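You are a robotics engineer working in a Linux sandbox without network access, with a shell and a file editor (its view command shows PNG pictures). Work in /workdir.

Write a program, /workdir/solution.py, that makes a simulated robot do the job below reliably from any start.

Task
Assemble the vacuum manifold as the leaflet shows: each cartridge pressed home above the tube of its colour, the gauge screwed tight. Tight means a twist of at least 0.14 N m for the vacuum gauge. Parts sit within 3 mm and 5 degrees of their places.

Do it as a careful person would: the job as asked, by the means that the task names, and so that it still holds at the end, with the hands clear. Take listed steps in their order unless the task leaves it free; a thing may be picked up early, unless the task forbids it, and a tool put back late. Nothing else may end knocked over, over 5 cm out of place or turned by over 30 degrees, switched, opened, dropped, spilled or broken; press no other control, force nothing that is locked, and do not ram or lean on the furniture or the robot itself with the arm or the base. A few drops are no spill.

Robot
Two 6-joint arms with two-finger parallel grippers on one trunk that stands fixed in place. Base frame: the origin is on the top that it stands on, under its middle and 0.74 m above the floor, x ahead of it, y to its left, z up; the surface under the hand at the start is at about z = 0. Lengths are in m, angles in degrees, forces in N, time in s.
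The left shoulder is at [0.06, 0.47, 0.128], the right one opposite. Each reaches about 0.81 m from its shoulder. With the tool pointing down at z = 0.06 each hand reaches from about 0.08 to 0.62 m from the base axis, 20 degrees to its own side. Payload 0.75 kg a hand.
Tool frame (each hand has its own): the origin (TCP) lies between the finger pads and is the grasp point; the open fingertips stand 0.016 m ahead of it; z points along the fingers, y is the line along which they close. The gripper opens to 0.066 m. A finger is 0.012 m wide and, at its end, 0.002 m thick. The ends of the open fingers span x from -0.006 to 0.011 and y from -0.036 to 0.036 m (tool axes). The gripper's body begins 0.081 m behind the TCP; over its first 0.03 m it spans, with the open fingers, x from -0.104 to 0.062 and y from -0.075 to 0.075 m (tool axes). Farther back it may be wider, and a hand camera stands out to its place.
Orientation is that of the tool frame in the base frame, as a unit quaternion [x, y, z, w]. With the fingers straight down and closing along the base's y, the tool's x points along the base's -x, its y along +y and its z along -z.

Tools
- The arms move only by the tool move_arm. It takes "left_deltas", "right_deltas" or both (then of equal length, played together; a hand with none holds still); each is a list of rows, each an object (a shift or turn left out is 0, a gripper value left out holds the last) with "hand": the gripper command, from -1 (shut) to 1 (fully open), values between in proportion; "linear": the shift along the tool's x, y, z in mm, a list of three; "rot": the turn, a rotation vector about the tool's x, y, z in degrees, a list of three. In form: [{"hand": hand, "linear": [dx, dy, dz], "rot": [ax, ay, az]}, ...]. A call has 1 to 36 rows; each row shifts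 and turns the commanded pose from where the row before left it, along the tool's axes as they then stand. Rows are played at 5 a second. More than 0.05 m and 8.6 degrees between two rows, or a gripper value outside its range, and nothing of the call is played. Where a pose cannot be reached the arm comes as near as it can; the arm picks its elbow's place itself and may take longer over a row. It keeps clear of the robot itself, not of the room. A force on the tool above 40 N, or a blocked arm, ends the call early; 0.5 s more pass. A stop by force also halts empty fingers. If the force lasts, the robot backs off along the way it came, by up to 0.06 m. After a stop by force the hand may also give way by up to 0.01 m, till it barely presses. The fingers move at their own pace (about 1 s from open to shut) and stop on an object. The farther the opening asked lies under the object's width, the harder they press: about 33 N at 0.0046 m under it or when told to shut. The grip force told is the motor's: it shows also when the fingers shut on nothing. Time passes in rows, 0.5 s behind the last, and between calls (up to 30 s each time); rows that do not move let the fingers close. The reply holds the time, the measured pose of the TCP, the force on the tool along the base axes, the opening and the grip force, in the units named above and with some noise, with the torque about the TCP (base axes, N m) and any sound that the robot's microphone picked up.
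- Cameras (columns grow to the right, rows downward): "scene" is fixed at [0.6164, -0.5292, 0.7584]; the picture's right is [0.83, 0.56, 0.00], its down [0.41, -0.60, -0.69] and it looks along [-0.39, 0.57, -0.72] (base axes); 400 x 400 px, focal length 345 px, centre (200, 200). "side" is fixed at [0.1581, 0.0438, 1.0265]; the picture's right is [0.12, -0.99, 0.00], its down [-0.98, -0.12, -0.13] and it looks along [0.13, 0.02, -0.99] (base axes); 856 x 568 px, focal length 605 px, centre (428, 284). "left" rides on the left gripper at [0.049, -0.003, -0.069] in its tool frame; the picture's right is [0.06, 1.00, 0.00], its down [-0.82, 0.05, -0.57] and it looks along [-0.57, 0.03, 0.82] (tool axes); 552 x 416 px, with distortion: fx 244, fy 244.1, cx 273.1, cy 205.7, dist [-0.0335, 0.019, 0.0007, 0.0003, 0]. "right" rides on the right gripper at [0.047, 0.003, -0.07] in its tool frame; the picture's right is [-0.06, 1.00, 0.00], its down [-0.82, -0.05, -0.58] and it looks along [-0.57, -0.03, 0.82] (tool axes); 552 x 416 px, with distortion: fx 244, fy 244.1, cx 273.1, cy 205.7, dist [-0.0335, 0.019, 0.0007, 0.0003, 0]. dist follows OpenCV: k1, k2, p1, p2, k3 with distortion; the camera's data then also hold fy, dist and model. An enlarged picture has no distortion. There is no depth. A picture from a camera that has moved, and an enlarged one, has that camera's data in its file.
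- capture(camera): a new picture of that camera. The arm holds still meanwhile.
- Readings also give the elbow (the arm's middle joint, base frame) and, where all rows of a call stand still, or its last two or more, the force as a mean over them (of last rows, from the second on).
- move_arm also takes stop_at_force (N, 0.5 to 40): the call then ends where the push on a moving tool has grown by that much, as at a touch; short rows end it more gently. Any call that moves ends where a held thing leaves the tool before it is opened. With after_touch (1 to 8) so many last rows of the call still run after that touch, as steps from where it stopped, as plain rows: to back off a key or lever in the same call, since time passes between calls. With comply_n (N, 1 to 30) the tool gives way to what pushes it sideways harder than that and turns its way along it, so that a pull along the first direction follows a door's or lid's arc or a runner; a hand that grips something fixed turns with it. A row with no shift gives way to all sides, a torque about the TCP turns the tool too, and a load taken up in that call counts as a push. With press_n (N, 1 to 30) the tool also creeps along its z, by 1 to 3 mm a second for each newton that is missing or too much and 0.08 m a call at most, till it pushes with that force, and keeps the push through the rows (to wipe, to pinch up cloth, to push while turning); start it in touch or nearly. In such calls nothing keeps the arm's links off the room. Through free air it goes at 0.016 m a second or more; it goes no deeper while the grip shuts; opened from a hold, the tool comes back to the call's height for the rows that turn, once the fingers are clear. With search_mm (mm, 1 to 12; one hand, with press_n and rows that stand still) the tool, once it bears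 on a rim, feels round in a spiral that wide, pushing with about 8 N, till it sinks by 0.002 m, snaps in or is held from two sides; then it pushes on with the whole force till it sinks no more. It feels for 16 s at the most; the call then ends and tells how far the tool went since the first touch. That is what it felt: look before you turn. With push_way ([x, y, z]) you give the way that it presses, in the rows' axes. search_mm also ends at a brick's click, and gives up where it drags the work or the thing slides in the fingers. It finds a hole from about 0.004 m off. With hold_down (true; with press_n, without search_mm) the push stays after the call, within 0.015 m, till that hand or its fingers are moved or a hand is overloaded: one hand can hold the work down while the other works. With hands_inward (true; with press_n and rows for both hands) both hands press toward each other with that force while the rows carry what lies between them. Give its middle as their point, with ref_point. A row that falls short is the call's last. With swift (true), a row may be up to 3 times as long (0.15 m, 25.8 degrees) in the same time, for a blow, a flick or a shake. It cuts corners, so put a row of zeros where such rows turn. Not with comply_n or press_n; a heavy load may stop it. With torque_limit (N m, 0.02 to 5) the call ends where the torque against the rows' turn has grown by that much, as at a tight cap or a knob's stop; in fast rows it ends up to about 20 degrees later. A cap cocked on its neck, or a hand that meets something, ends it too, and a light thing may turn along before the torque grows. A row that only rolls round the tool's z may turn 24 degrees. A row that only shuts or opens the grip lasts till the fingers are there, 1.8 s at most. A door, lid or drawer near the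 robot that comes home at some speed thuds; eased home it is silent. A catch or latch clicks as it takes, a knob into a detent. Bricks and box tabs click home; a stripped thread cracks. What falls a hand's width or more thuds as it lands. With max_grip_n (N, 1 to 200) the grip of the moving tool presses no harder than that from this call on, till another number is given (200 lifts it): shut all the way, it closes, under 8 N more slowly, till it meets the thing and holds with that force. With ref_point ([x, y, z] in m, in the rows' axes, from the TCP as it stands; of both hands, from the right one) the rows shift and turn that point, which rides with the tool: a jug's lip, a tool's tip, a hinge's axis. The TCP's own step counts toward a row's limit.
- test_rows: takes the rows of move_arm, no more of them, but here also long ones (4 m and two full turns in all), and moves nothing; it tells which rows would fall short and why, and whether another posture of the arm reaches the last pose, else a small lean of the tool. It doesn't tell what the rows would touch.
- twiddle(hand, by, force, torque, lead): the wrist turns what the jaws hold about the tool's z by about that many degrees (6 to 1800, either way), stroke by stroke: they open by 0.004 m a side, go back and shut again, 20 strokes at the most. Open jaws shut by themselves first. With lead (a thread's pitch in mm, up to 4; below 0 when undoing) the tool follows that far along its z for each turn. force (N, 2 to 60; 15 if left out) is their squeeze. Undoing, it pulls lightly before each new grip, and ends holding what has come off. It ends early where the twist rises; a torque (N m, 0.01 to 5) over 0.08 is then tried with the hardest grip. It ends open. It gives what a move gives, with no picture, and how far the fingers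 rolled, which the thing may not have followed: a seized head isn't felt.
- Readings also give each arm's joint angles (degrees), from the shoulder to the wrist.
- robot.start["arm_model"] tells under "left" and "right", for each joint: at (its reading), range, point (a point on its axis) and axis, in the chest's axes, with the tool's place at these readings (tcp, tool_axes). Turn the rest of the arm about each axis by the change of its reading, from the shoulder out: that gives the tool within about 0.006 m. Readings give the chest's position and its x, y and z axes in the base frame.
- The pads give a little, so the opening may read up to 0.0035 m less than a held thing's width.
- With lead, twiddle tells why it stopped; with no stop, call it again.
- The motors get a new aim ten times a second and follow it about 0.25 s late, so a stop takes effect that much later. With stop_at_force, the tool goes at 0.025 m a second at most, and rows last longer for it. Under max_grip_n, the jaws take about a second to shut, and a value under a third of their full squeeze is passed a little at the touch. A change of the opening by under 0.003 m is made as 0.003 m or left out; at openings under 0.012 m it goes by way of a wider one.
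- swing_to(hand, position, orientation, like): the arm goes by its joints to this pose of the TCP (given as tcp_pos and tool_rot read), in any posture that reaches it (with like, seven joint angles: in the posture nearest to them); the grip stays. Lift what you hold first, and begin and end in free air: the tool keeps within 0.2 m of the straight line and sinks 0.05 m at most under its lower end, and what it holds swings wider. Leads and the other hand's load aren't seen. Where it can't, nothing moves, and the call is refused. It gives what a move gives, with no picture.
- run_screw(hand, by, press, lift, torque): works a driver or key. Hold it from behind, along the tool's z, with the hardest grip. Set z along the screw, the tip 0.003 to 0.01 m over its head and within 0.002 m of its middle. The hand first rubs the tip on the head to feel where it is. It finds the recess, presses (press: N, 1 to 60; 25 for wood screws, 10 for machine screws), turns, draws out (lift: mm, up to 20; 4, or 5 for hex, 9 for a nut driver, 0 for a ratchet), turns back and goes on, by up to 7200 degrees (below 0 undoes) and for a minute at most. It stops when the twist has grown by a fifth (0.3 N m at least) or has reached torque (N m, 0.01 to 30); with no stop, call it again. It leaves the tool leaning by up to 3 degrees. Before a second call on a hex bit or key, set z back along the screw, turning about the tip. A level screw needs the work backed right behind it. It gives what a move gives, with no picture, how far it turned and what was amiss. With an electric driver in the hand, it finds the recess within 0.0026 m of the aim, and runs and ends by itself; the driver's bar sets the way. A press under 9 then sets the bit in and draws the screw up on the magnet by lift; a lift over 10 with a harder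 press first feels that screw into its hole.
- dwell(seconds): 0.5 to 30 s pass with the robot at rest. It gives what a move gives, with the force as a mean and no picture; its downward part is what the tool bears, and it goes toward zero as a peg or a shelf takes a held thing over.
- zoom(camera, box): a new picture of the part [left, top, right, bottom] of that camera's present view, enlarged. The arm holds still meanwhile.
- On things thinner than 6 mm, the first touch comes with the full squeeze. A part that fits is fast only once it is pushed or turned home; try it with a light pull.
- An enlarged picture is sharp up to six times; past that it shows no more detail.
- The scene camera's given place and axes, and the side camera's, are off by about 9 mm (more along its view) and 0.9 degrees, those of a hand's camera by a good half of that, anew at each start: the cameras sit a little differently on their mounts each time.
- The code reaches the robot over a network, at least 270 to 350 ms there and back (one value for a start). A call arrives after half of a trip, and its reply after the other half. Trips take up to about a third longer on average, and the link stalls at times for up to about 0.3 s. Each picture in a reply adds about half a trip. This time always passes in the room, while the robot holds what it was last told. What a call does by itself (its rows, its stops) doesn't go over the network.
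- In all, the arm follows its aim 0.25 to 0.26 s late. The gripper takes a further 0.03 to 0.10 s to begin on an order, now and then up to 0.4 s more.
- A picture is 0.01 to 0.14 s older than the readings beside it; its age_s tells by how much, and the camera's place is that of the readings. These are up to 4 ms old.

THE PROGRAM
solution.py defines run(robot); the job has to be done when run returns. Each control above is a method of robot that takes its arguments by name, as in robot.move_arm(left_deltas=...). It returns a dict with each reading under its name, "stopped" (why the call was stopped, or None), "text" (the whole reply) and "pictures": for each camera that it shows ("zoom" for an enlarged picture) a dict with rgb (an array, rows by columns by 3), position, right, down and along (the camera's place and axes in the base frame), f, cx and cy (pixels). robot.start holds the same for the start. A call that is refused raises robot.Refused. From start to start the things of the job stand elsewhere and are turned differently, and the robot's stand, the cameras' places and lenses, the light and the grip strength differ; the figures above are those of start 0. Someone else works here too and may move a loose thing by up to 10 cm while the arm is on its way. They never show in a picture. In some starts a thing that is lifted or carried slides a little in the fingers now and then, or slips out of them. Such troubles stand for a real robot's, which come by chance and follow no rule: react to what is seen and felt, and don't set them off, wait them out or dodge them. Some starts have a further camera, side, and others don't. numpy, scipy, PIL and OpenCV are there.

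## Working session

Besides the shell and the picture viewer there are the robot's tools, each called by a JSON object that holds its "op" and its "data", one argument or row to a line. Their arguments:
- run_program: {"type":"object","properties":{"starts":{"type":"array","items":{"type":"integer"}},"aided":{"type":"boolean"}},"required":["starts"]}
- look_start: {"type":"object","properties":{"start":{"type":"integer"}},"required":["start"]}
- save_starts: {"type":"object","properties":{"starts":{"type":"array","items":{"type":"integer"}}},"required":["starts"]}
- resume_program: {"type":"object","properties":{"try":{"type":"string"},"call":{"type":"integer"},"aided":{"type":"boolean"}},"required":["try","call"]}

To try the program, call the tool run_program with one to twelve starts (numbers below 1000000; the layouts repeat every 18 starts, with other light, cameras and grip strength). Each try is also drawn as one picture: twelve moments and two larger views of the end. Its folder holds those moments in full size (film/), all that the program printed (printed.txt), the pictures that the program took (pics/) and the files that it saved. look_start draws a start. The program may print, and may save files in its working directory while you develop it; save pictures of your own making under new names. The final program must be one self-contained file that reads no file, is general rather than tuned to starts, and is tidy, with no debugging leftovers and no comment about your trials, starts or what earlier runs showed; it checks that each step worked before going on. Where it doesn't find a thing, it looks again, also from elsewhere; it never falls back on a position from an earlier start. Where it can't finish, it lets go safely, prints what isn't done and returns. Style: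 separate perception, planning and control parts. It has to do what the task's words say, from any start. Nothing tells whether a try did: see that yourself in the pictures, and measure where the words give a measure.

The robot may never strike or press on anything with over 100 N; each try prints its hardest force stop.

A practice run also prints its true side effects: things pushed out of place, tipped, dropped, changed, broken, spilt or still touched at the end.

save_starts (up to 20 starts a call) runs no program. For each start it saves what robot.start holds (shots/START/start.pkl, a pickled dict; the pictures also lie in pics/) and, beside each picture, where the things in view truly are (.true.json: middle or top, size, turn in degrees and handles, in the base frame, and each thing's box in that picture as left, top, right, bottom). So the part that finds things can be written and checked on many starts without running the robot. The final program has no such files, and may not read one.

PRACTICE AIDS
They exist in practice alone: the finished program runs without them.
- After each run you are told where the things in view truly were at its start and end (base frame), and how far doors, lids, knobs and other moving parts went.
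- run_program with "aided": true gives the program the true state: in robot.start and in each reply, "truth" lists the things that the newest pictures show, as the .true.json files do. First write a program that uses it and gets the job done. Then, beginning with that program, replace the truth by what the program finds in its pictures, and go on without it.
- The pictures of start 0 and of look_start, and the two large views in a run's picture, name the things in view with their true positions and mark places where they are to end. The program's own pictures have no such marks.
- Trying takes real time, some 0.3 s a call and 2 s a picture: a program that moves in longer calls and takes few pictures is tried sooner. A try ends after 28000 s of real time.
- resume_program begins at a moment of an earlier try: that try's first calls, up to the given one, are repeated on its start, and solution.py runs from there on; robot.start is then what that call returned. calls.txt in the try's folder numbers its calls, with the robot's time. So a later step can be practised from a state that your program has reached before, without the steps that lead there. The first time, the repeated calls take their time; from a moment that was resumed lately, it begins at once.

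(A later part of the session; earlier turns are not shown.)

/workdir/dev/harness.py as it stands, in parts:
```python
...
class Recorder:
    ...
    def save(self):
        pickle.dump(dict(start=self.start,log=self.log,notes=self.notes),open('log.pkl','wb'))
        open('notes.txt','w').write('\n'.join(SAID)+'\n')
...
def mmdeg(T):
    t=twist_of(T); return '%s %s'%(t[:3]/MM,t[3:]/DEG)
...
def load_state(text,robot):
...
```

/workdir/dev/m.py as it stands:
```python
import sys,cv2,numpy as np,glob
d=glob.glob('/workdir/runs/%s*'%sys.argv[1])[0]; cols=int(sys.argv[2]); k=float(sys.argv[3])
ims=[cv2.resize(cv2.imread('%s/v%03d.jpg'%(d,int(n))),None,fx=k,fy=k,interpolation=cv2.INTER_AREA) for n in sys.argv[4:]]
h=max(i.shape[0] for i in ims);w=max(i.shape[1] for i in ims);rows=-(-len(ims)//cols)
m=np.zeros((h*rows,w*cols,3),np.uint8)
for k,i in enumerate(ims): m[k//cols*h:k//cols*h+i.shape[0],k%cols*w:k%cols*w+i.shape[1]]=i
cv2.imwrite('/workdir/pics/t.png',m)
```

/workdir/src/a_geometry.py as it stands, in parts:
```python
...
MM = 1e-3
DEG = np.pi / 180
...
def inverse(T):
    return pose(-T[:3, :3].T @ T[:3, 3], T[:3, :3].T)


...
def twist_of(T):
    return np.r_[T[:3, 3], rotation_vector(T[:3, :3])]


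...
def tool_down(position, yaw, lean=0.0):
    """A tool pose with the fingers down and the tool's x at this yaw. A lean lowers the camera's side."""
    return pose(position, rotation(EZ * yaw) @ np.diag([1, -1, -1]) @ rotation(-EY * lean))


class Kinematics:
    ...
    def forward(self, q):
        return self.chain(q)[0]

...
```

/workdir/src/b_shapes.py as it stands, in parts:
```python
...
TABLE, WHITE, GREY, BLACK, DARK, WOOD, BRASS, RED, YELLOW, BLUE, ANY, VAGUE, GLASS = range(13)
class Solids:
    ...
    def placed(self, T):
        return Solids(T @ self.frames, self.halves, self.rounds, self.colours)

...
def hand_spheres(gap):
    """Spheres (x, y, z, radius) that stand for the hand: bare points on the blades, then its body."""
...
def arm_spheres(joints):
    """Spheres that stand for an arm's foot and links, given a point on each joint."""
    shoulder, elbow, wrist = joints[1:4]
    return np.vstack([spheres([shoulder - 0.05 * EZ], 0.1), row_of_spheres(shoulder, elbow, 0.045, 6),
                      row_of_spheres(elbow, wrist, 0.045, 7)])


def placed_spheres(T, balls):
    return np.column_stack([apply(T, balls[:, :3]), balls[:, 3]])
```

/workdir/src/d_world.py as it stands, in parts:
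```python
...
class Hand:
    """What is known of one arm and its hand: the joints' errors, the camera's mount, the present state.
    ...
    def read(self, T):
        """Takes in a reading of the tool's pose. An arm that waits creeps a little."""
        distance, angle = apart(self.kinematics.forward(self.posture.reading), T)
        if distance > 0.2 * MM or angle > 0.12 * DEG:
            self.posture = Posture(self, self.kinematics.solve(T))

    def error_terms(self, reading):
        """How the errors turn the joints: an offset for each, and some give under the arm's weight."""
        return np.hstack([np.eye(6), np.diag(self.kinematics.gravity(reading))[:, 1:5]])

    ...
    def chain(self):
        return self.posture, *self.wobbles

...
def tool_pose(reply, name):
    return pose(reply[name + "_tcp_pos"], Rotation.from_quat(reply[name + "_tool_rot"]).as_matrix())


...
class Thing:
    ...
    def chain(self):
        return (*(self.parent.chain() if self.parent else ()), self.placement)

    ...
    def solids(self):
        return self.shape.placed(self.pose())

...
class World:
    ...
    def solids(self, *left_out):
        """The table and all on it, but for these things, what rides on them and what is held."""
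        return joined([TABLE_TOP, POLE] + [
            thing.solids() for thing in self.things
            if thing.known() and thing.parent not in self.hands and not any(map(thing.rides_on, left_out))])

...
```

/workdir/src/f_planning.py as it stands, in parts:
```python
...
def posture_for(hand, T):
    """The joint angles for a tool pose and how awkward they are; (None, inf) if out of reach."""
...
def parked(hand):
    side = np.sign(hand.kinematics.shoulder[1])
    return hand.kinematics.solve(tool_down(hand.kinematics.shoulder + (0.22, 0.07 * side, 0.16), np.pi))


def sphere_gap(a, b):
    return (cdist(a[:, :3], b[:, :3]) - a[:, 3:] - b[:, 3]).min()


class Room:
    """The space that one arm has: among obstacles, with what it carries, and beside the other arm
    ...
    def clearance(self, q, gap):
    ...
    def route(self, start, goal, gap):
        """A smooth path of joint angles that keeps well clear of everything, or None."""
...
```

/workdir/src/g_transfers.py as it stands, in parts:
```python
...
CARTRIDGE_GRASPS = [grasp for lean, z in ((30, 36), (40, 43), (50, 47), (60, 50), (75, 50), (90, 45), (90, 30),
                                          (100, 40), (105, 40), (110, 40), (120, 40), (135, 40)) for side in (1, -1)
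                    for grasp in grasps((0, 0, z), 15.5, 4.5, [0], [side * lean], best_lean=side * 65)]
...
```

View /workdir/pics/t.png

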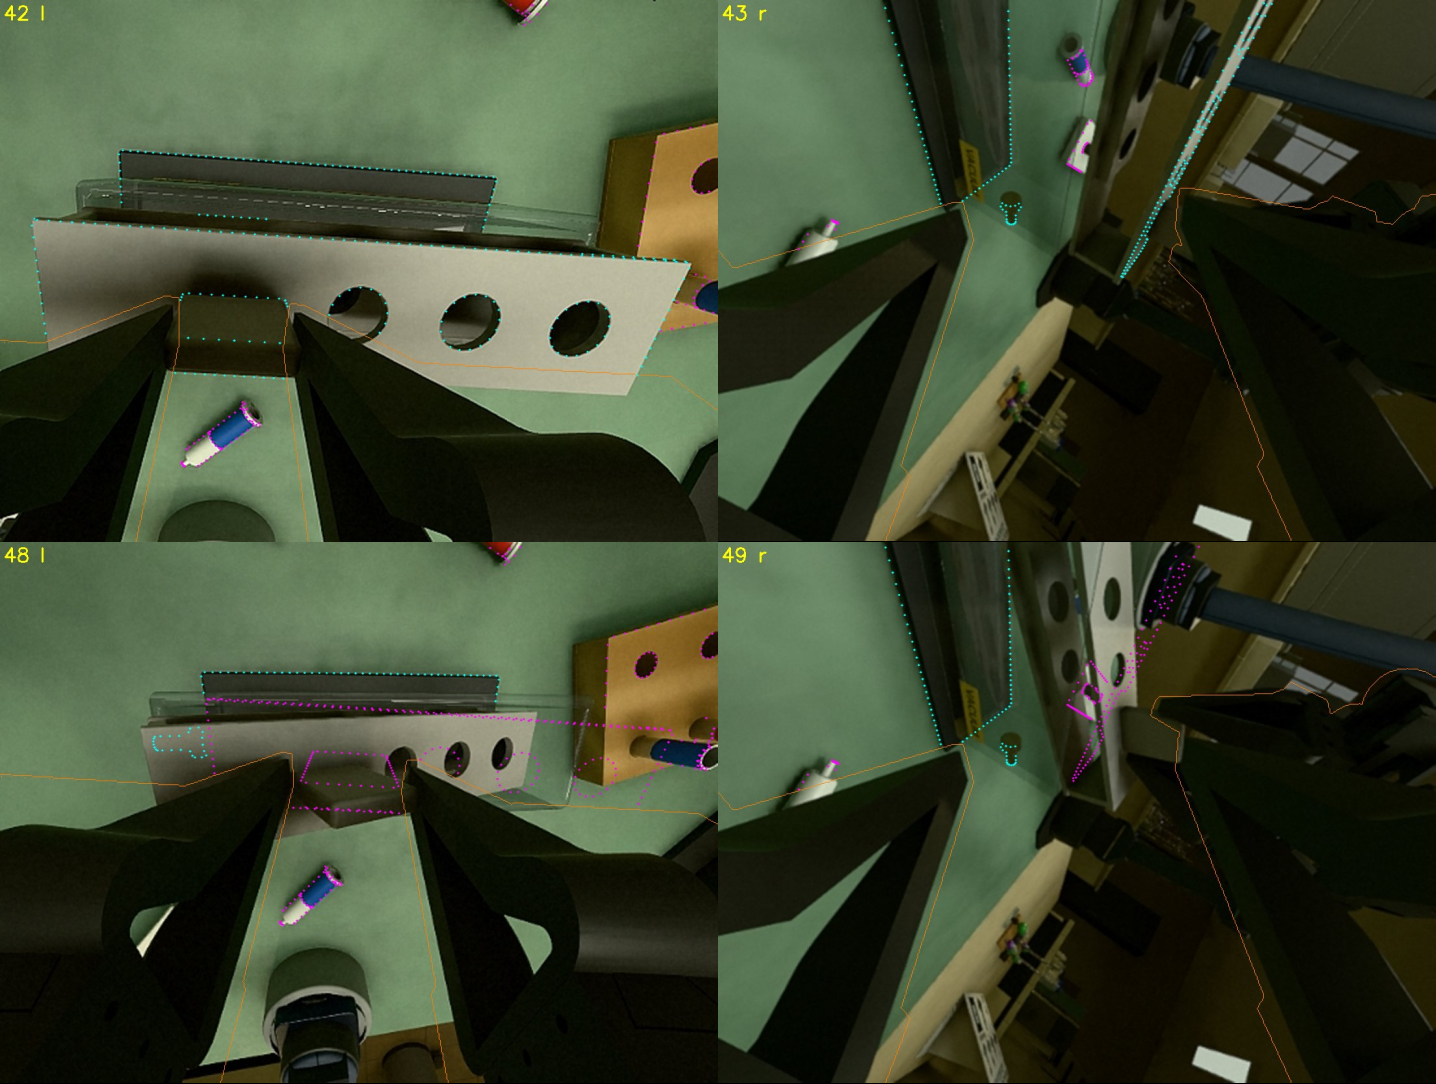

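```bash
cd /workdir; cat src/c_vision.py
```

```text
# =============================================================================
# Perception, part 1: finding a shape's pose in one picture
# =============================================================================

# How each colour looks in sun, light and shade: middle and spread of its redness, blueness and
# log brightness, all against the table's colour.
LOOKS = [
    (TABLE, (0.00, 0.00, 0.03), (0.030, 0.040, 0.35)), (TABLE, (0.05, -0.025, 0.38), (0.035, 0.045, 0.28)),
    (TABLE, (-0.03, -0.06, -0.35), (0.035, 0.080, 0.30)),
    (WHITE, (0.105, 0.075, 0.60), (0.04, 0.05, 0.35)), (WHITE, (0.15, 0.08, 0.85), (0.04, 0.07, 0.30)),
    (WHITE, (0.085, 0.03, 0.15), (0.035, 0.06, 0.35)),
    (GREY, (0.11, 0.075, 0.22), (0.035, 0.045, 0.40)), (GREY, (0.15, 0.05, 0.55), (0.035, 0.06, 0.35)),
    (GREY, (0.11, 0.03, -0.20), (0.035, 0.05, 0.30)),
    (BLACK, (0.06, 0.01, -0.78), (0.07, 0.10, 0.45)), (BLACK, (0.08, -0.25, -1.60), (0.18, 0.40, 0.60)),
    (DARK, (0.00, -0.20, -2.00), (0.50, 0.80, 1.00)),
    (WOOD, (0.215, -0.13, 0.18), (0.06, 0.11, 0.45)), (WOOD, (0.24, -0.40, -0.30), (0.08, 0.25, 0.40)),
    (BRASS, (0.16, -0.14, 0.25), (0.06, 0.13, 0.50)), (BRASS, (0.19, -0.50, -0.30), (0.10, 0.35, 0.60)),
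    (RED, (0.55, -0.05, -0.10), (0.20, 0.20, 0.60)), (RED, (0.58, -0.50, -0.65), (0.22, 0.35, 0.60)),
    (YELLOW, (0.18, -0.35, 0.25), (0.05, 0.22, 0.40)), (YELLOW, (0.22, -0.70, -0.10), (0.08, 0.28, 0.60)),
    (BLUE, (-0.15, 0.32, -0.10), (0.20, 0.12, 0.55)), (BLUE, (-0.35, 0.35, -0.70), (0.35, 0.15, 0.70))]


def colour_features(rgb, table_rgb):
    red, green, blue = np.moveaxis(rgb / table_rgb, -1, 0) + np.float32(0.04)
    return np.stack([(red - green) / (red + green), (blue - green) / (blue + green),
                     np.log((red + green + blue) / 3)], -1)


class View:
    """A picture, its lens, and how much each pixel looks like each colour."""

    def __init__(self, picture):
        self.rgb = picture["rgb"]
        self.size = np.array(self.rgb.shape[1::-1])
        self.focal = picture["f"]
        self.centre = np.array([picture["cx"], picture["cy"]]) - 0.5
        self.distortion = np.array(picture.get("dist", np.zeros(5)), float)
        self.soft = cv2.GaussianBlur(self.rgb.astype(np.float32), (0, 0), 0.7)
        self.tones = np.sqrt(self.soft / 255)
        self.clear = np.ones(self.rgb.shape[:2], np.uint8)
        self.likeness = None

    def project(self, points):
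        x, y = np.moveaxis(np.clip(points[..., :2] / np.maximum(points[..., 2:], 1e-3), -3, 3), -1, 0)
        k1, k2, p1, p2, _ = self.distortion
        r2 = x * x + y * y
        scale = 1 + r2 * (k1 + k2 * r2) + 2 * (p1 * y + p2 * x)
        return np.stack([x * scale + p2 * r2, y * scale + p1 * r2], -1) * self.focal + self.centre

    def rays(self, pixels):
        flat = cv2.undistortPoints(((pixels - self.centre) / self.focal)[None], np.eye(3), self.distortion)
        return np.column_stack([flat.reshape(-1, 2), np.ones(len(pixels))])

    def cover(self, corners):
        """Leaves out the pixels that a convex body hides."""
        corners = corners[corners[:, 2] > 0.004]
        if len(corners) > 2:
            cv2.fillConvexPoly(self.clear, cv2.convexHull(self.project(corners).round().astype(np.int32)), 0)

    def cover_spheres(self, balls):
        balls = balls[balls[:, 2] > 2 * balls[:, 3]]
        for (_, _, depth, radius), pixel in zip(balls, self.project(balls[:, :3])):
            cv2.circle(self.clear, pixel.astype(int).tolist(), int(self.focal * radius / depth) + 1, 0, -1)

    def nearest(self, pixels):
        return tuple(np.clip(pixels[..., i] + 0.5, 0, self.size[i] - 1).astype(int) for i in (1, 0))

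    def shows(self, pixels):
        inside = ((pixels > 2) & (pixels < self.size - 3)).all(-1)
        return inside & (self.clear[self.nearest(pixels)] > 0)

    def classify(self, table_rgb):
        features = np.moveaxis(colour_features(self.soft, np.float32(table_rgb)), -1, 0).copy()
        self.likeness = np.zeros((ANY + 1, *self.clear.shape), np.float32)
        for colour, middle, spread in LOOKS:
            far = sum(((feature - m) / s) ** 2 for feature, m, s in zip(features, middle, spread)) / 1.5
            self.likeness[colour] = np.maximum(self.likeness[colour], 1 / (1 + far * far * far))

    def like(self, colours, pixels):
        return self.likeness[(colours, *self.nearest(pixels))]


class Outline:
    """Points on a shape's visible edges, with the way across each edge and the colours on its two sides."""

    def __init__(self, points, across, behind, ahead):
        self.points, self.across, self.behind, self.ahead = points, across, behind, ahead

    def __len__(self):
        return len(self.points)

    def __getitem__(self, chosen):
        return Outline(self.points[chosen], self.across[chosen], self.behind[chosen], self.ahead[chosen])


def outline_of(shape, others, eye, up, pixel_angle):
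    """The outline of a shape among other solids, all in the shape's frame. Steep flat faces are
    lit too unevenly to be told by colour, so their edges count only beside a better face."""
    shape = shape[shape.colours != GLASS]
    scene = shape + others[others.colours != GLASS]
    distance = np.linalg.norm(shape.frames[0, :3, 3] - eye)
    spacing = max(5 * pixel_angle * distance, shape.halves.max() / 30, 1.5 * MM)
    points, tangents = shape.edges(eye, spacing)
    rays = points - eye
    ranges = np.linalg.norm(rays, axis=1)
    across = np.cross(rays, tangents) / ranges[:, None]
    seen = ((1 - scene.cast(eye, points)[0]) * ranges < 0.6 * MM) & (np.linalg.norm(across, axis=1) > 0.2)
    points, across, ranges = points[seen], unit(across[seen]), ranges[seen]
    colours, telling = [], np.zeros(len(points), bool)
    for side in (-1, 1):
        reach, index, normal = scene.cast(eye, points + side * across * (pixel_angle * ranges)[:, None])
        steep = normal.any(1) & (normal @ up < 0.3) & ~np.isin(scene.colours[index], (BLACK, VAGUE))
        colours.append(np.where(steep | np.isinf(reach), ANY, scene.colours[index]))
        telling |= (index < len(shape)) & (colours[-1] != ANY)
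    return Outline(points, across, *colours)[telling & (colours[0] != colours[1]) & (np.maximum(*colours) < VAGUE)]


def finger_outline(gap, eye):
    """The three edges that frame each fingertip, as the hand's own camera sees them."""
    def corner(back, i, j):
        xs, ys, z = finger_section(back * MM, gap)
        return np.array([xs[i], ys[j], z])

    pieces = [segment(corner(*a), corner(*b), spacing * MM) for a, b, spacing in (
        ((3, 1, 1), (33, 1, 1), 2.3), ((0, 1, 0), (0, 0, 0), 1.4), ((4, 0, 0), (40, 0, 0), 2.7))]
    sides = np.array([[1, 1, 1], [1, -1, 1]])
    points, tangents = (np.vstack([piece[k] * side for side in sides for piece in pieces]) for k in (0, 1))
    core = np.column_stack([0 * points[:, 0], np.sign(points[:, 1]) * (gap / 2 + 4 * MM), 0 * points[:, 0]])
    across = unit(np.cross(points - eye, tangents))
    across *= np.sign((across * (points - core)).sum(1, keepdims=True))
    return Outline(points, across, np.full(len(points), DARK), np.full(len(points), ANY))


def in_picture(view, outline, T):
    """The outline's pixels, the way across its edges there, and how a twist of the shape moves them that way."""
    P = apply(T, outline.points)
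    pixels = view.project(P)
    plane = outline.across @ T[:3, :3].T
    lean = np.linalg.norm(plane[:, :2], axis=1, keepdims=True)
    gain = view.focal / (np.maximum(P[:, 2:], 1e-3) * lean)
    return pixels, plane[:, :2] / lean, gain * np.hstack([outline.across, np.cross(outline.points, outline.across)])


def agreement(view, outline, pixels, across, width):
    """From -1 to 1 for each point: whether the colours change across it as they should."""
    behind, ahead = pixels - across * width, pixels + across * width
    change = (view.like(outline.behind, behind) - view.like(outline.behind, ahead)
              + view.like(outline.ahead, ahead) - view.like(outline.ahead, behind))
    return change / (1 + ((outline.behind != ANY) & (outline.ahead != ANY))) * view.shows(pixels)


def align_roughly(view, outline, T, covariance, rng):
    """The twist that best lays the outline on the picture's colours, by sampling ever more narrowly."""
    outline = outline[rng.permutation(len(outline))[:160]]
    _, across, moves = in_picture(view, outline, T)
    mean, weight = np.zeros(6), np.linalg.inv(covariance)
    covariance = covariance * 2.25
    widest = max(2.0, 3 * MM * view.focal / np.linalg.norm(T[:3, 3]))
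    for _ in range(6):
        blur = np.sqrt(((moves @ covariance) * moves).sum(1).mean())
        twists = np.vstack([mean, rng.multivariate_normal(mean, covariance, 400, method="cholesky")])
        moved = outline.points @ Rotation.from_rotvec(twists[:, 3:]).as_matrix().transpose(0, 2, 1)
        pixels = view.project(apply(T, moved + twists[:, None, :3]))
        score = agreement(view, outline, pixels, across, np.clip(blur, 1.5, widest)).mean(1)
        best = twists[np.argsort(0.002 * ((twists @ weight) * twists).sum(1) - score)[:25]]
        mean, covariance = best.mean(0), 0.85 * np.cov(best.T) + 0.15 * covariance
    return mean


def find_edges(view, outline, pixels, across, reach, leniency=0.15):
    """How far across from each pixel the fitting edge lies, and how sure that is (0 to 1).
    The leniency is what an edge still counts for with a wrong colour beside it."""
    steps = np.arange(-int(2 * reach) - 3, int(2 * reach) + 4) / 2
    track = pixels[:, None] + steps[:, None] * across[:, None]
    tones = cv2.remap(view.tones, track.astype(np.float32), None, cv2.INTER_CUBIC, borderMode=cv2.BORDER_REPLICATE)
    slope = np.linalg.norm(tones[:, 2:] - tones[:, :-2], axis=2)
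    before, middle, after = slope[:, :-2], slope[:, 1:-1], slope[:, 2:]
    track, steps = track[:, 2:-2], steps[2:-2]
    score = np.minimum(middle / 0.03, 1) ** 2 * (middle >= before) * (middle > after) * view.shows(track)
    rank = score * np.sqrt(middle) * np.exp(-0.7 * (steps / reach) ** 2)
    for colours, side in ((outline.behind, -1), (outline.ahead, 1)):
        like = [view.like(colours[:, None], track + side * width * across[:, None]) for width in (1.5, 3)]
        wrong = np.where(colours[:, None] == ANY, 0, 1 - np.maximum(*like))
        score, rank = score * (1 - (1 - leniency) * wrong), rank * (1 - 0.85 * wrong)
    chosen = np.arange(len(pixels)), rank.argmax(1)
    a, b, c = before[chosen], middle[chosen], after[chosen]
    return steps[chosen[1]] + 0.25 * np.clip((a - c) / (a - 2 * b + c - 1e-9), -2, 2), score[chosen]


class Fit:
    """A shape's pose in the camera's frame, with what the picture alone says about it. Its range is
    told by its apparent size; `ranging` is the twist that comes with each metre of error in that size."""

    def __init__(self, T, points, information, pull, quality):
        self.T, self.information, self.pull, self.quality, self.count = T, information, pull, quality, len(points)
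        sight = points.mean(0) - inverse(T)[:3, 3]
        self.ranging = np.r_[sight / np.linalg.norm(np.cross(points - points.mean(0), unit(sight)), axis=1).mean(), 0, 0, 0]


def fit_shape(view, outline_from, guess, covariance, rng, leniency=0.15):
    """Fits a pose to the picture's edges, starting from a guess with this covariance.
    outline_from(T) gives the outline at a pose. None if too little of the shape is in view."""
    def in_view(T):
        outline = outline_from(T)
        return outline[view.shows(view.project(apply(T, outline.points)))]

    outline = in_view(guess)
    if len(outline) < 16:
        return None
    T = guess @ step(align_roughly(view, outline, guess, covariance, rng))
    outline = in_view(T)
    if len(outline) < 16:
        return None
    grain = max(1.0, 0.3 * MM * view.focal / np.median(apply(T, outline.points)[:, 2]))
    prior = np.linalg.inv(covariance)
    for reach in (3.5, 2.5, 2.0, 2.0):
        pixels, across, moves = in_picture(view, outline, T)
        offsets, sureness = find_edges(view, outline, pixels, across, reach * grain, leniency)
        away, twist = twist_of(inverse(guess) @ T), np.zeros(6)
        for _ in range(3):
            misses = (offsets - moves @ twist) / grain
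            weights = sureness / (1 + (misses / (0.35 * reach)) ** 2) * min(1, 40 / len(outline)) / (0.6 * grain) ** 2
            information, pull = (moves.T * weights) @ moves, (moves.T * weights) @ offsets
            twist = np.linalg.solve(information + prior, pull - prior @ away)
        T = T @ step(twist)
    matched = sureness * np.exp(-(misses / 1.3) ** 2)
    weakest = eigvalsh((across.T * matched) @ across + np.eye(2), across.T @ across + np.eye(2))[0]
    quality = (matched.mean() + weakest) / 2
    return Fit(T, outline.points, information, pull - information @ twist, quality)


def scan(view, camera, shape, rest, middle, radius, yaws, keep=3):
    """Likely poses of a shape that lies on the table as in `rest`, anywhere within the radius of
    the middle and turned by any of the yaws. The shape's top edges are slid over flattened maps."""
    cell, shape = 3 * MM, shape.placed(rest)
    extent = shape.halves.max()
    outline = outline_of(shape, box(500, 500, (-30, 0), TABLE), np.array([0.01, 0.01, 5.0]), EZ, 1e-4)
    outline = outline[np.linspace(0, len(outline) - 1, 70).astype(int)]
    width = np.clip(extent / 20, 3 * MM, 8 * MM)
    margin = int((np.linalg.norm(outline.points[:, :2], axis=1).max() + width) / cell) + 2
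    low, high = np.maximum(middle - radius, TABLE_AREA[0]), np.minimum(middle + radius, TABLE_AREA[1])
    count = np.maximum((high - low) / cell, 1).astype(int)
    grid = low + cell * (np.stack(np.mgrid[:count[0] + 2 * margin, :count[1] + 2 * margin], -1) - margin)

    @functools.cache
    def pixels_at(level):
        points = np.dstack([grid, np.full(grid.shape[:2], level * 0.008)])
        pixels = view.project(apply(inverse(camera), points))
        return view.nearest(pixels), view.shows(pixels)

    @functools.cache
    def flattened(colour, level):
        where, shown = pixels_at(level)
        return np.where(shown, view.likeness[colour][where], np.float32(0.5))

    marks = [(point + side * way * width * unit(across * [1, 1, 0]), colour, way)
             for point, across, *colours in zip(outline.points, outline.across, outline.behind, outline.ahead)
             for side, colour in zip((-1, 1), colours) if colour not in (ANY, TABLE) for way in (1, -1)]
    spots = np.array([spot for spot, _, _ in marks])
    scores = np.zeros((len(yaws), *count), np.float32)
    for score, yaw in zip(scores, yaws):
        cells = np.round(spots @ rotation(EZ * yaw).T[:, :2] / cell).astype(int) + margin
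        for (i, j), (spot, colour, way) in zip(cells, marks):
            patch = flattened(colour, round(spot[2] / 0.008))[i:i + count[0], j:j + count[1]]
            (np.add if way > 0 else np.subtract)(score, patch, out=score)
    found = []
    for _ in range(keep):
        k, i, j = np.unravel_index(scores.argmax(), scores.shape)
        if scores[k, i, j] < 0.08 * len(marks):
            break
        found.append(flat_pose(*(low + cell * np.array([i, j])), yaws[k]) @ rest)
        near = int(0.6 * extent / cell) + 3
        scores[np.abs(wrap(yaws - yaws[k])) < 40 * DEG, max(i - near, 0):i + near, max(j - near, 0):j + near] = 0
    return found
```

```bash
cd /workdir; sed -i "s|for n in sys.argv\[4:\]\]|for n in sys.argv[4:] if glob.glob('%s/v%03d.jpg'%(d,int(n)))]|" dev/m.py; python3 dev/m.py 024_start1 2 0.6 457 459 462 487
```

```text
(no output)
```

View /workdir/pics/t.png

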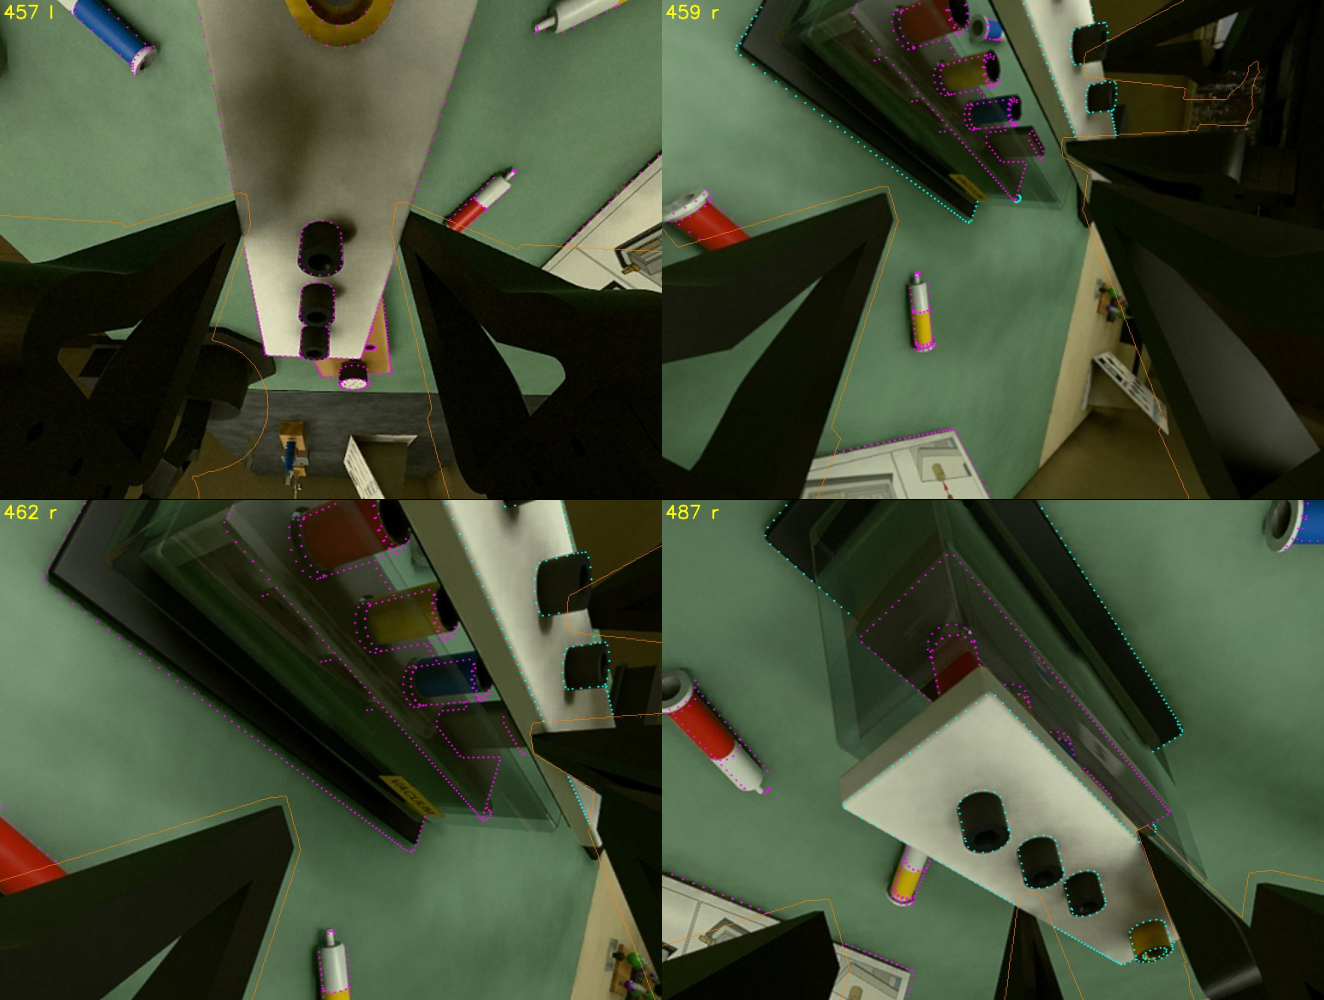

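```bash
cd /workdir; cat dev/build.py; cat > dev/x_self.py <<'E'
def run(robot):
    import pickle
    rng=np.random.default_rng(1); out=[]
    for name in ('right','left'):
        hand=Hand(name,robot.start); K=hand.kinematics; here=tool_pose(robot.start,name); n=0
        while n<330:
            r=rng.uniform(0.08,0.34); a=np.sign(-K.shoulder[1])*rng.uniform(0,100)*DEG
            p=np.r_[K.shoulder[:2]+r*np.array([np.cos(a),np.sin(a)]),rng.uniform(0.012,0.1)]
            T=tool_down(p,rng.uniform(-np.pi,np.pi),rng.uniform(-50,50)*DEG)
            q,c=posture_for(hand,T)
            if q is None or q[2]<140*DEG or abs(q[5])>150*DEG or abs(q[3])>120*DEG: continue
            n+=1
            t=twist_of(inverse(here)@T)
            try: rep=robot.test_rows(**{name+'_deltas':[{'linear':(t[:3]/MM).tolist(),'rot':(t[3:]/DEG).tolist()}]})['text']
            except robot.Refused as e: rep='REFUSED '+str(e)
            out.append((name,q,T,rep))
    pickle.dump((robot.start,out),open('self.pkl','wb'))
    print(out[0][3][:300])
E
python3 dev/build.py x_self
```

```text
import glob,sys,zlib,base64
src=''.join(open(f).read() for f in sorted(glob.glob('/workdir/src/*.py')))
def part(m):
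    if m.endswith('.pkl'): return 'STATE=%r\n'%base64.b85encode(zlib.compress(open(m,'rb').read()))
    if '=' in m: return m+'\n'
    return open('/workdir/dev/'+m+'.py').read()
open('/workdir/solution.py','w').write(src+''.join('\n\n'+part(m) for m in sys.argv[1:]))
```

{"op": "run_program", "data": {
  "starts": [2],
  "aided": true
}}

```text
start 2: the program ran to its end; ended at 226 s after 660 calls; force stops 0; side effects: none; picture: runs/025_start2/film.png
truly, at the start (base frame, m): manifold tank middle [0.267, 0.031, 0.053], turned -109.0 degrees; collection rack middle [0.337, 0.336, 0.042], turned -63.0 degrees; manifold lid middle [0.059, 0.256, 0.016], turned 31.0 degrees; red collection tube middle [0.207, -0.254, 0.042], turned -76.0 degrees; yellow collection tube middle [0.219, -0.303, 0.042], turned -76.0 degrees; blue collection tube middle [0.194, -0.206, 0.042], turned -76.0 degrees; vacuum gauge middle [0.261, -0.349, 0.04], turned -76.0 degrees; red cartridge middle [0.127, 0.0, 0.009], turned 169.0 degrees; yellow cartridge middle [0.067, -0.275, 0.009], turned 71.0 degrees; blue cartridge middle [0.388, -0.099, 0.009], turned 98.0 degrees; cartridge stand middle [0.243, -0.276, 0.016], turned -76.0 degrees
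truly, at the end (base frame, m): manifold tank middle [0.267, 0.031, 0.053], turned -109.0 degrees; collection rack middle [0.337, 0.336, 0.042], turned -63.0 degrees; manifold lid middle [0.059, 0.256, 0.016], turned 31.0 degrees; red collection tube middle [0.207, -0.254, 0.042], turned -76.0 degrees; yellow collection tube middle [0.219, -0.303, 0.042], turned -76.0 degrees; blue collection tube middle [0.194, -0.206, 0.042], turned -76.0 degrees; vacuum gauge middle [0.261, -0.349, 0.04], turned -76.0 degrees; red cartridge middle [0.127, 0.0, 0.009], turned 169.0 degrees; yellow cartridge middle [0.067, -0.275, 0.009], turned 71.0 degrees; blue cartridge middle [0.388, -0.099, 0.009], turned 98.0 degrees; cartridge stand middle [0.243, -0.276, 0.016], turned -76.0 degrees
every row is in reach
```

```bash
cd /workdir; cat > dev/s2.py <<'E'
import pickle,glob,re,collections
exec(''.join(open(f).read() for f in sorted(glob.glob('/workdir/src/*.py'))))
np.set_printoptions(precision=0,suppress=True,linewidth=190)
start,out=pickle.load(open('/workdir/runs/025_start2/self.pkl','rb'))
print(collections.Counter(re.sub(r'[-\d.]+','#',o[3])[:170] for o in out).most_common(6))
rows=[]
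for name,q,T,rep in out:
    h=Hand(name,start); T,_,j=h.kinematics.chain(q); links=arm_spheres(j); body=placed_spheres(T,hand_spheres(0.066))
    w=j[3]-j[1]; 
    rows.append(("robot's body" in rep, q[2]/DEG, sphere_gap(body[::3],links[:6])/MM, sphere_gap(body,links[:1])/MM,np.hypot(*w[:2])/MM,j[3][2]/MM,np.linalg.norm(w)/MM,q[4]/DEG,q[1]/DEG,'every row' in rep))
R=np.array(rows,float); np.save('/tmp/R.npy',R)
for k,n in enumerate(['elbow','gap','foot','wr','wz','wd','wrist','sh'],1):
    print(n,'bad',np.percentile(R[R[:,0]==1,k],[0,5,25,50,75,95,100]),'ok',np.percentile(R[R[:,-1]==1,k],[0,5,25,50,75,95,100]))
b=R[(R[:,0]==1)&(R[:,2]>0)]; print(b[np.argsort(b[:,1])][:25,1:9])
E
python3 dev/s2.py
```

```text
[('every row is in reach', 311), ("left hand would fall short: row # (row #: the arm would meet the robot's body; short by # m and # degrees; no clear posture reaches the last pose from here)", 117), ("right hand would fall short: row # (row #: the arm would meet the robot's body; short by # m and # degrees; no clear posture reaches the last pose from here)", 99), ("right hand would fall short: row # (row #: the arm would meet the robot's body; short by # m and # degrees; no clear posture reaches the last pose from here; it does with", 51), ("left hand would fall short: row # (row #: the arm would meet the robot's body; short by # m and # degrees; no clear posture reaches the last pose from here; it does with ", 43), ('left hand would fall short: row # (row #: joint # at its end (# is at the shoulder); short by # m and # degrees; another posture of the arm reaches the last pose)', 13)]
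elbow bad [140. 147. 154. 160. 165. 171. 175.] ok [140. 141. 144. 147. 152. 160. 166.]
gap bad [-115.  -79.  -57.  -36.  -19.    3.   26.] ok [-47.  -2.  18.  37.  60.  90. 132.]
foot bad [-121.  -84.  -64.  -47.  -26.   -6.   12.] ok [-47. -10.  10.  28.  47.  80. 122.]
wr bad [ 12.  47.  96. 126. 155. 211. 245.] ok [ 64. 120. 166. 197. 217. 239. 256.]
wz bad [147. 176. 204. 226. 247. 277. 297.] ok [156. 179. 215. 236. 257. 283. 298.]
wd bad [ 86. 106. 137. 163. 192. 229. 261.] ok [134. 162. 204. 227. 243. 259. 262.]
wrist bad [ 13.  38.  57.  65.  75.  86. 122.] ok [12. 26. 41. 52. 60. 71. 84.]
sh bad [-81. -63. -43. -32. -22.  -6.   9.] ok [-59. -38. -25. -17. -10.  -2.   7.]
[[142.   5.   1. 210. 271. 254.  83. -19.]
 [143.   1.  -4. 242. 178. 248.  78.   2.]
 [143.  10.   9. 229. 223. 247.  87.  -8.]
 [143.  17.  12. 237. 199. 247.  77.  -2.]
 [143.  15.   6. 245. 150. 246.  75.   9.]
 [144.   0.  -6. 230. 204. 242.  78.  -5.]
 [146.   3.   3. 185. 268. 231.  74. -24.]
 [147.   4.  -2. 175. 274. 228.  75. -28.]
 [147.   5.  -4. 224. 171. 228.  70.   1.]
 [147.  26.   9. 203. 232. 228.  60. -15.]
 [149.  15.  -4. 174. 260. 219.  67. -26.]
 [149.   1. -16. 195. 224. 217.  70. -15.]
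 [149.   4.  -1. 149. 286. 217.  78. -36.]
 [149.   4.   4. 211. 175. 216.  68.  -1.]
 [150.   5.  -4. 152. 280. 215.  73. -34.]
 [151.   1. -23. 197. 197. 209.  65.  -9.]
 [151.   3. -10. 185. 224. 209.  58. -17.]
 [152.  17.   2. 149. 269. 206.  60. -33.]
 [152.   4.  -9. 172. 237. 204.  52. -22.]
 [152.   2. -19. 191. 196. 203.  63. -10.]
 [153.  11. -10. 163. 240. 198.  52. -25.]
 [154.   1. -13. 147. 258. 196.  63. -32.]
 [154.   1.  -9. 171. 220. 194.  51. -19.]
 [155.   7. -10. 153. 240. 190.  56. -28.]
 [155.   5. -23. 137. 256. 187.  64. -35.]]
```

```bash
cd /workdir; cat > dev/ld.py <<'E'
import pickle,glob,io,zlib,base64,sys,time
exec(''.join(open(f).read() for f in sorted(glob.glob('/workdir/src/*.py'))))
exec(open('/workdir/dev/harness.py').read().split('_run=run')[0])
def job_of(run,state):
    d=glob.glob('/workdir/runs/%s*'%run)[0]; L=pickle.load(open(d+'/log.pkl','rb'))
    class R: start=L['start']; Refused=Exception
    rec=Recorder(R); REC[:]=[rec]
    return load_state(base64.b85encode(zlib.compress(open(d+'/state_%s.pkl'%state,'rb').read())),rec),L
E
cat >> dev/s2.py <<'E'
h=Hand('right',start); T,_,j=h.kinematics.chain(np.array([91,-28.7,159,-4.4,40.5,26.6])*DEG); print(sphere_gap(placed_spheres(T,hand_spheres(0.038)),arm_spheres(j)[:1])/MM)
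# a finer model: which primitive separates best
from scipy.optimize import differential_evolution
data=[]
for name,q,T,rep in out:
    if "robot's body" in rep or 'every row' in rep:
        h=Hand(name,start); T,_,j=h.kinematics.chain(q); data.append((T,h.kinematics.shoulder,"robot's body" in rep))
B=np.array([placed_spheres(T,hand_spheres(0.066))-np.r_[s[:2],0,0] for T,s,_ in data]); y=np.array([d[2] for d in data])
def gap(p):
    r,z=p; d=np.hypot(np.hypot(B[...,0],B[...,1]),np.maximum(B[...,2]-z,0))-B[...,3]-r; return d.min(1)
for z in (0.03,0.05,0.08,0.1,0.12,0.14,0.16):
    g=gap((0.1,z)); top=g[y].max(); print(z,'bad max %.1f'%(top/MM),'ok below that',(g[~y]<top).sum())
E
python3 dev/s2.py | tail -8
```

```text
-10.524332158602434
0.03 bad max 27.1 ok below that 56
0.05 bad max 16.8 ok below that 57
0.08 bad max 8.5 ok below that 76
0.1 bad max 2.5 ok below that 74
0.12 bad max 2.1 ok below that 86
0.14 bad max 2.1 ok below that 98
0.16 bad max 2.1 ok below that 103
```

```bash
cd /workdir; export OMP_NUM_THREADS=1 OPENBLAS_NUM_THREADS=1; cat > dev/r1.py <<'E'
exec(open('/workdir/dev/ld.py').read())
job,L=job_of('024_start1','yellow_cartridge')
mv=[n for n in L['notes'] if n[0]=='move' and 660<=n[-1]<=672]
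for n in mv: print(n[-1],n[1],n[2]/DEG,n[3]/DEG)
h=job.world.hands[1]; c=job.cartridges[BLUE]
start=mv[2][4]+h.error_terms(mv[2][4])@h.errors.value; goal=mv[-1][3]+h.error_terms(mv[-1][3])@h.errors.value
h.gap=0.014
room=Room(job.world,h,job.world.solids(c),c.shape.placed(inverse(CARTRIDGE_GRASPS[8].T)))
print(start/DEG,goal/DEG,room.clearance(start,0.014),room.clearance(goal,0.014))
for a,b in ((start,goal),(start,parked(h)),(parked(h),goal)):
    t=time.time(); print(room.route(a,b,0.014) is not None,time.time()-t)
E
python3 dev/r1.py
```

```text
660 right [ 78.2  23.   95.5  11.4  54.  -64.1] [ 78.3  23.2  95.5  11.7  53.6 -64.2]
661 right [ 78.4  23.3  95.7  11.9  53.7 -64.7] [ 78.3  23.2  95.5  11.7  53.6 -64.2]
662 right [ 78.1  23.3  95.3  11.7  53.8 -64.4] [ 78.3  23.2  95.5  11.7  53.6 -64.2]
663 right [ 78.3  23.3  95.6  11.8  53.6 -64.4] [ 78.6  25.3  96.4  12.1  50.7 -64.8]
665 right [ 78.7  25.2  96.4  12.   50.6 -64.4] [ 78.7  22.   94.   11.2  56.  -63. ]
667 right [ 78.5  22.2  94.1  11.2  56.1 -63.4] [ 78.5  18.1  88.4  10.2  65.8 -61.2]
668 right [ 78.6  18.   88.7  10.4  65.5 -61.5] [ 78.6  15.7  80.4   9.7  75.9 -59.4]
669 right [ 78.5  15.7  80.6   9.8  75.7 -59.5] [ 78.5  15.6  69.3   9.5  87.  -57.5]
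670 right [ 78.6  15.7  68.9   9.3  87.5 -57.3] [ 78.6  18.8  52.5   9.5 100.6 -54.9]
671 right [ 78.6  18.6  52.4   9.6 100.6 -54.8] [ 78.6  27.   28.3  10.6 116.  -51.7]
672 right [ 78.5  27.2  27.7  10.7 116.3 -51.4] [ 88.   39.9  62.7 -65.9 114.6 -71. ]
[ 78.2  23.3  95.6  12.5  54.5 -61.2] [ 87.9  39.9  62.7 -65.4 115.6 -67.8] 0.0035993844603186345 0.011811065146561543
True 0.0776979923248291
True 0.05451512336730957
True 0.05968141555786133
```

```bash
cd /workdir; export OMP_NUM_THREADS=1 OPENBLAS_NUM_THREADS=1; cat > dev/r1.py <<'E'
exec(open('/workdir/dev/ld.py').read())
job,L=job_of('024_start1','yellow_cartridge')
mv=[n for n in L['notes'] if n[0]=='move' and 660<=n[-1]<=672]
sh=[n for n in L['notes'] if n[0]=='shot' and n[1]==666][0]
h=job.world.hands[1]; c=job.cartridges[BLUE]
tq=lambda r:r+h.error_terms(r)@h.errors.value
start=tq(mv[4][4]); goal=tq(mv[-1][3]); h.gap=0.014
local=inverse(h.kinematics.forward(start))@sh[4]['blue cartridge']; print(mmdeg(local))
print([ (n[-1],n[1],n[4]/DEG) for n in L['notes'] if n[0]=='move' and 648<=n[-1]<=659])
room=Room(job.world,h,job.world.solids(c),c.shape.placed(local))
for m in mv[4:10]:
    start=tq(m[4]); t=time.time(); print(room.clearance(start,0.014),room.clearance(goal,0.014),room.route(start,goal,0.014) is not None,time.time()-t)
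E
python3 dev/r1.py; awk '$1>=647 && $1<=667' runs/024_start1/notes.txt | cut -c1-150
```

```text
[-43.9  -1.5  25.1] [-143.    -0.5 -108.6]
[(648, 'left', array([-17.8, -23.1, 102.1,   0.8, 100. , -14.8])), (649, 'right', array([ 78. ,  19.3,  93.2,  10.6,  59.7, -63.2])), (651, 'right', array([ 78.5,  22.8,  95.5,  11.4,  54. , -64. ])), (653, 'right', array([ 77.9,  19.9,  93. ,  10.6,  59.9, -63.1])), (654, 'right', array([ 74.5,  17.5,  87.1,  14.2,  68.6, -44.4])), (656, 'right', array([ 77.7,  19.5,  92.7,  11. ,  60.1, -62.8])), (658, 'right', array([ 78.5,  22.9,  95.5,  11.4,  53.8, -63.8]))]
0.011928696082531304 0.011811065146561543 True 0.0727379322052002
0.012200945449032968 0.011811065146561543 False 0.3119654655456543
0.012379446223786367 0.011811065146561543 False 0.3046395778656006
0.012647705774418122 0.011811065146561543 False 0.30437231063842773
0.011631981255406182 0.011811065146561543 False 0.2695317268371582
0.012378527533902325 0.011811065146561543 True 0.025450468063354492
647   l see lid q0.81 n92 moved [ 0.   0.1 -0. ] [ 0.1 -0.  -0. ]
647   l see red cartridge q0.68 n23 moved [-0. -0.  0.] [ 0. -0. -0.]
647   l see yellow cartridge q0.58 n117 moved [ 0.3 -0.2  0.2] [-0.  -0.3 -0. ]
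647   foot [ 0.2 -0.2  0.4] tilt [ 0.3 -0.3] doubt 0.39 [0.251, -0.088, 0.157] z[0.121, 0.192] yaw177.0 tilt0
647 PLACED yellow cartridge [ 0.2 -0.2  0.4] tilt [ 0.3 -0.3] [0.251, -0.088, 0.157] z[0.121, 0.192] yaw177.0 tilt0
647 STATE yellow_cartridge
647 TAKE right blue cartridge t=1322 lean 75 open 38 cost 0.0
650   r see blue cartridge q0.74 n82 moved [ 0.3  0.5 -0.4] [ 0.  -0.   0.1]
651   slide 39: off [-1.2 -0.6  0.8] 0.3° F [ 0.1 -0.3  3.6]
652   r MISS blue cartridge q0.49 n154
652   r MISS blue cartridge q0.49 n154
653   slide 38: off [ 0.7 -1.2 -2.9] 0.6° F [ 0.8  2.  -6.2]
653 VERIFY blue cartridge t=1343
655   r see blue cartridge q0.82 n181 moved [ 0.2 -0.  -0.3] [ 0.  -0.   0.1]
657   r see blue cartridge q0.76 n82 moved [ 0.1  0.3 -0.3] [0.  0.  0.1]
658   slide 40: off [-0.5 -0.1  0.2] 0.2° F [0.7 0.5 3.6]
659   r MISS blue cartridge q0.48 n154
659   r MISS blue cartridge q0.47 n154
660   slide 3: off [-1.5 -1.3 -1.6] 0.6° F [-1.  -4.1  0.9]
661   slide 3: off [1.7 0.4 0.3] 0.1° F [-0.3  1.1 -2.3]
662   slide 2: off [-0.4 -0.3 -1.1] 0.2° F [ 3.1 11.7 -2.4]
663   slide 19: off [-0.6  0.5  1.7] 0.2° F [-0.3  1.2  3.2]
664   grip 0 -> 13.8 33.3
665   slide 35: off [-0.8 -1.1 -2. ] 0.4° F [ 0.2  1.6 -5.9]
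666   r see blue cartridge q0.72 n83 moved [-1.   1.4  0.9] [-0.2 -0.3 -0.5]
666 PUT blue cartridge on lid t=1364 h 0 open 29 cost 0.4
667   slide 60: off [-1.2 -0.3 -1.3] 0.3° F [ 0.6  1.8 -5.5]
667 TROUBLE there is no free way for the right arm
667 PUT blue cartridge on lid t=1368 h 0 open 29 cost 0.4
```

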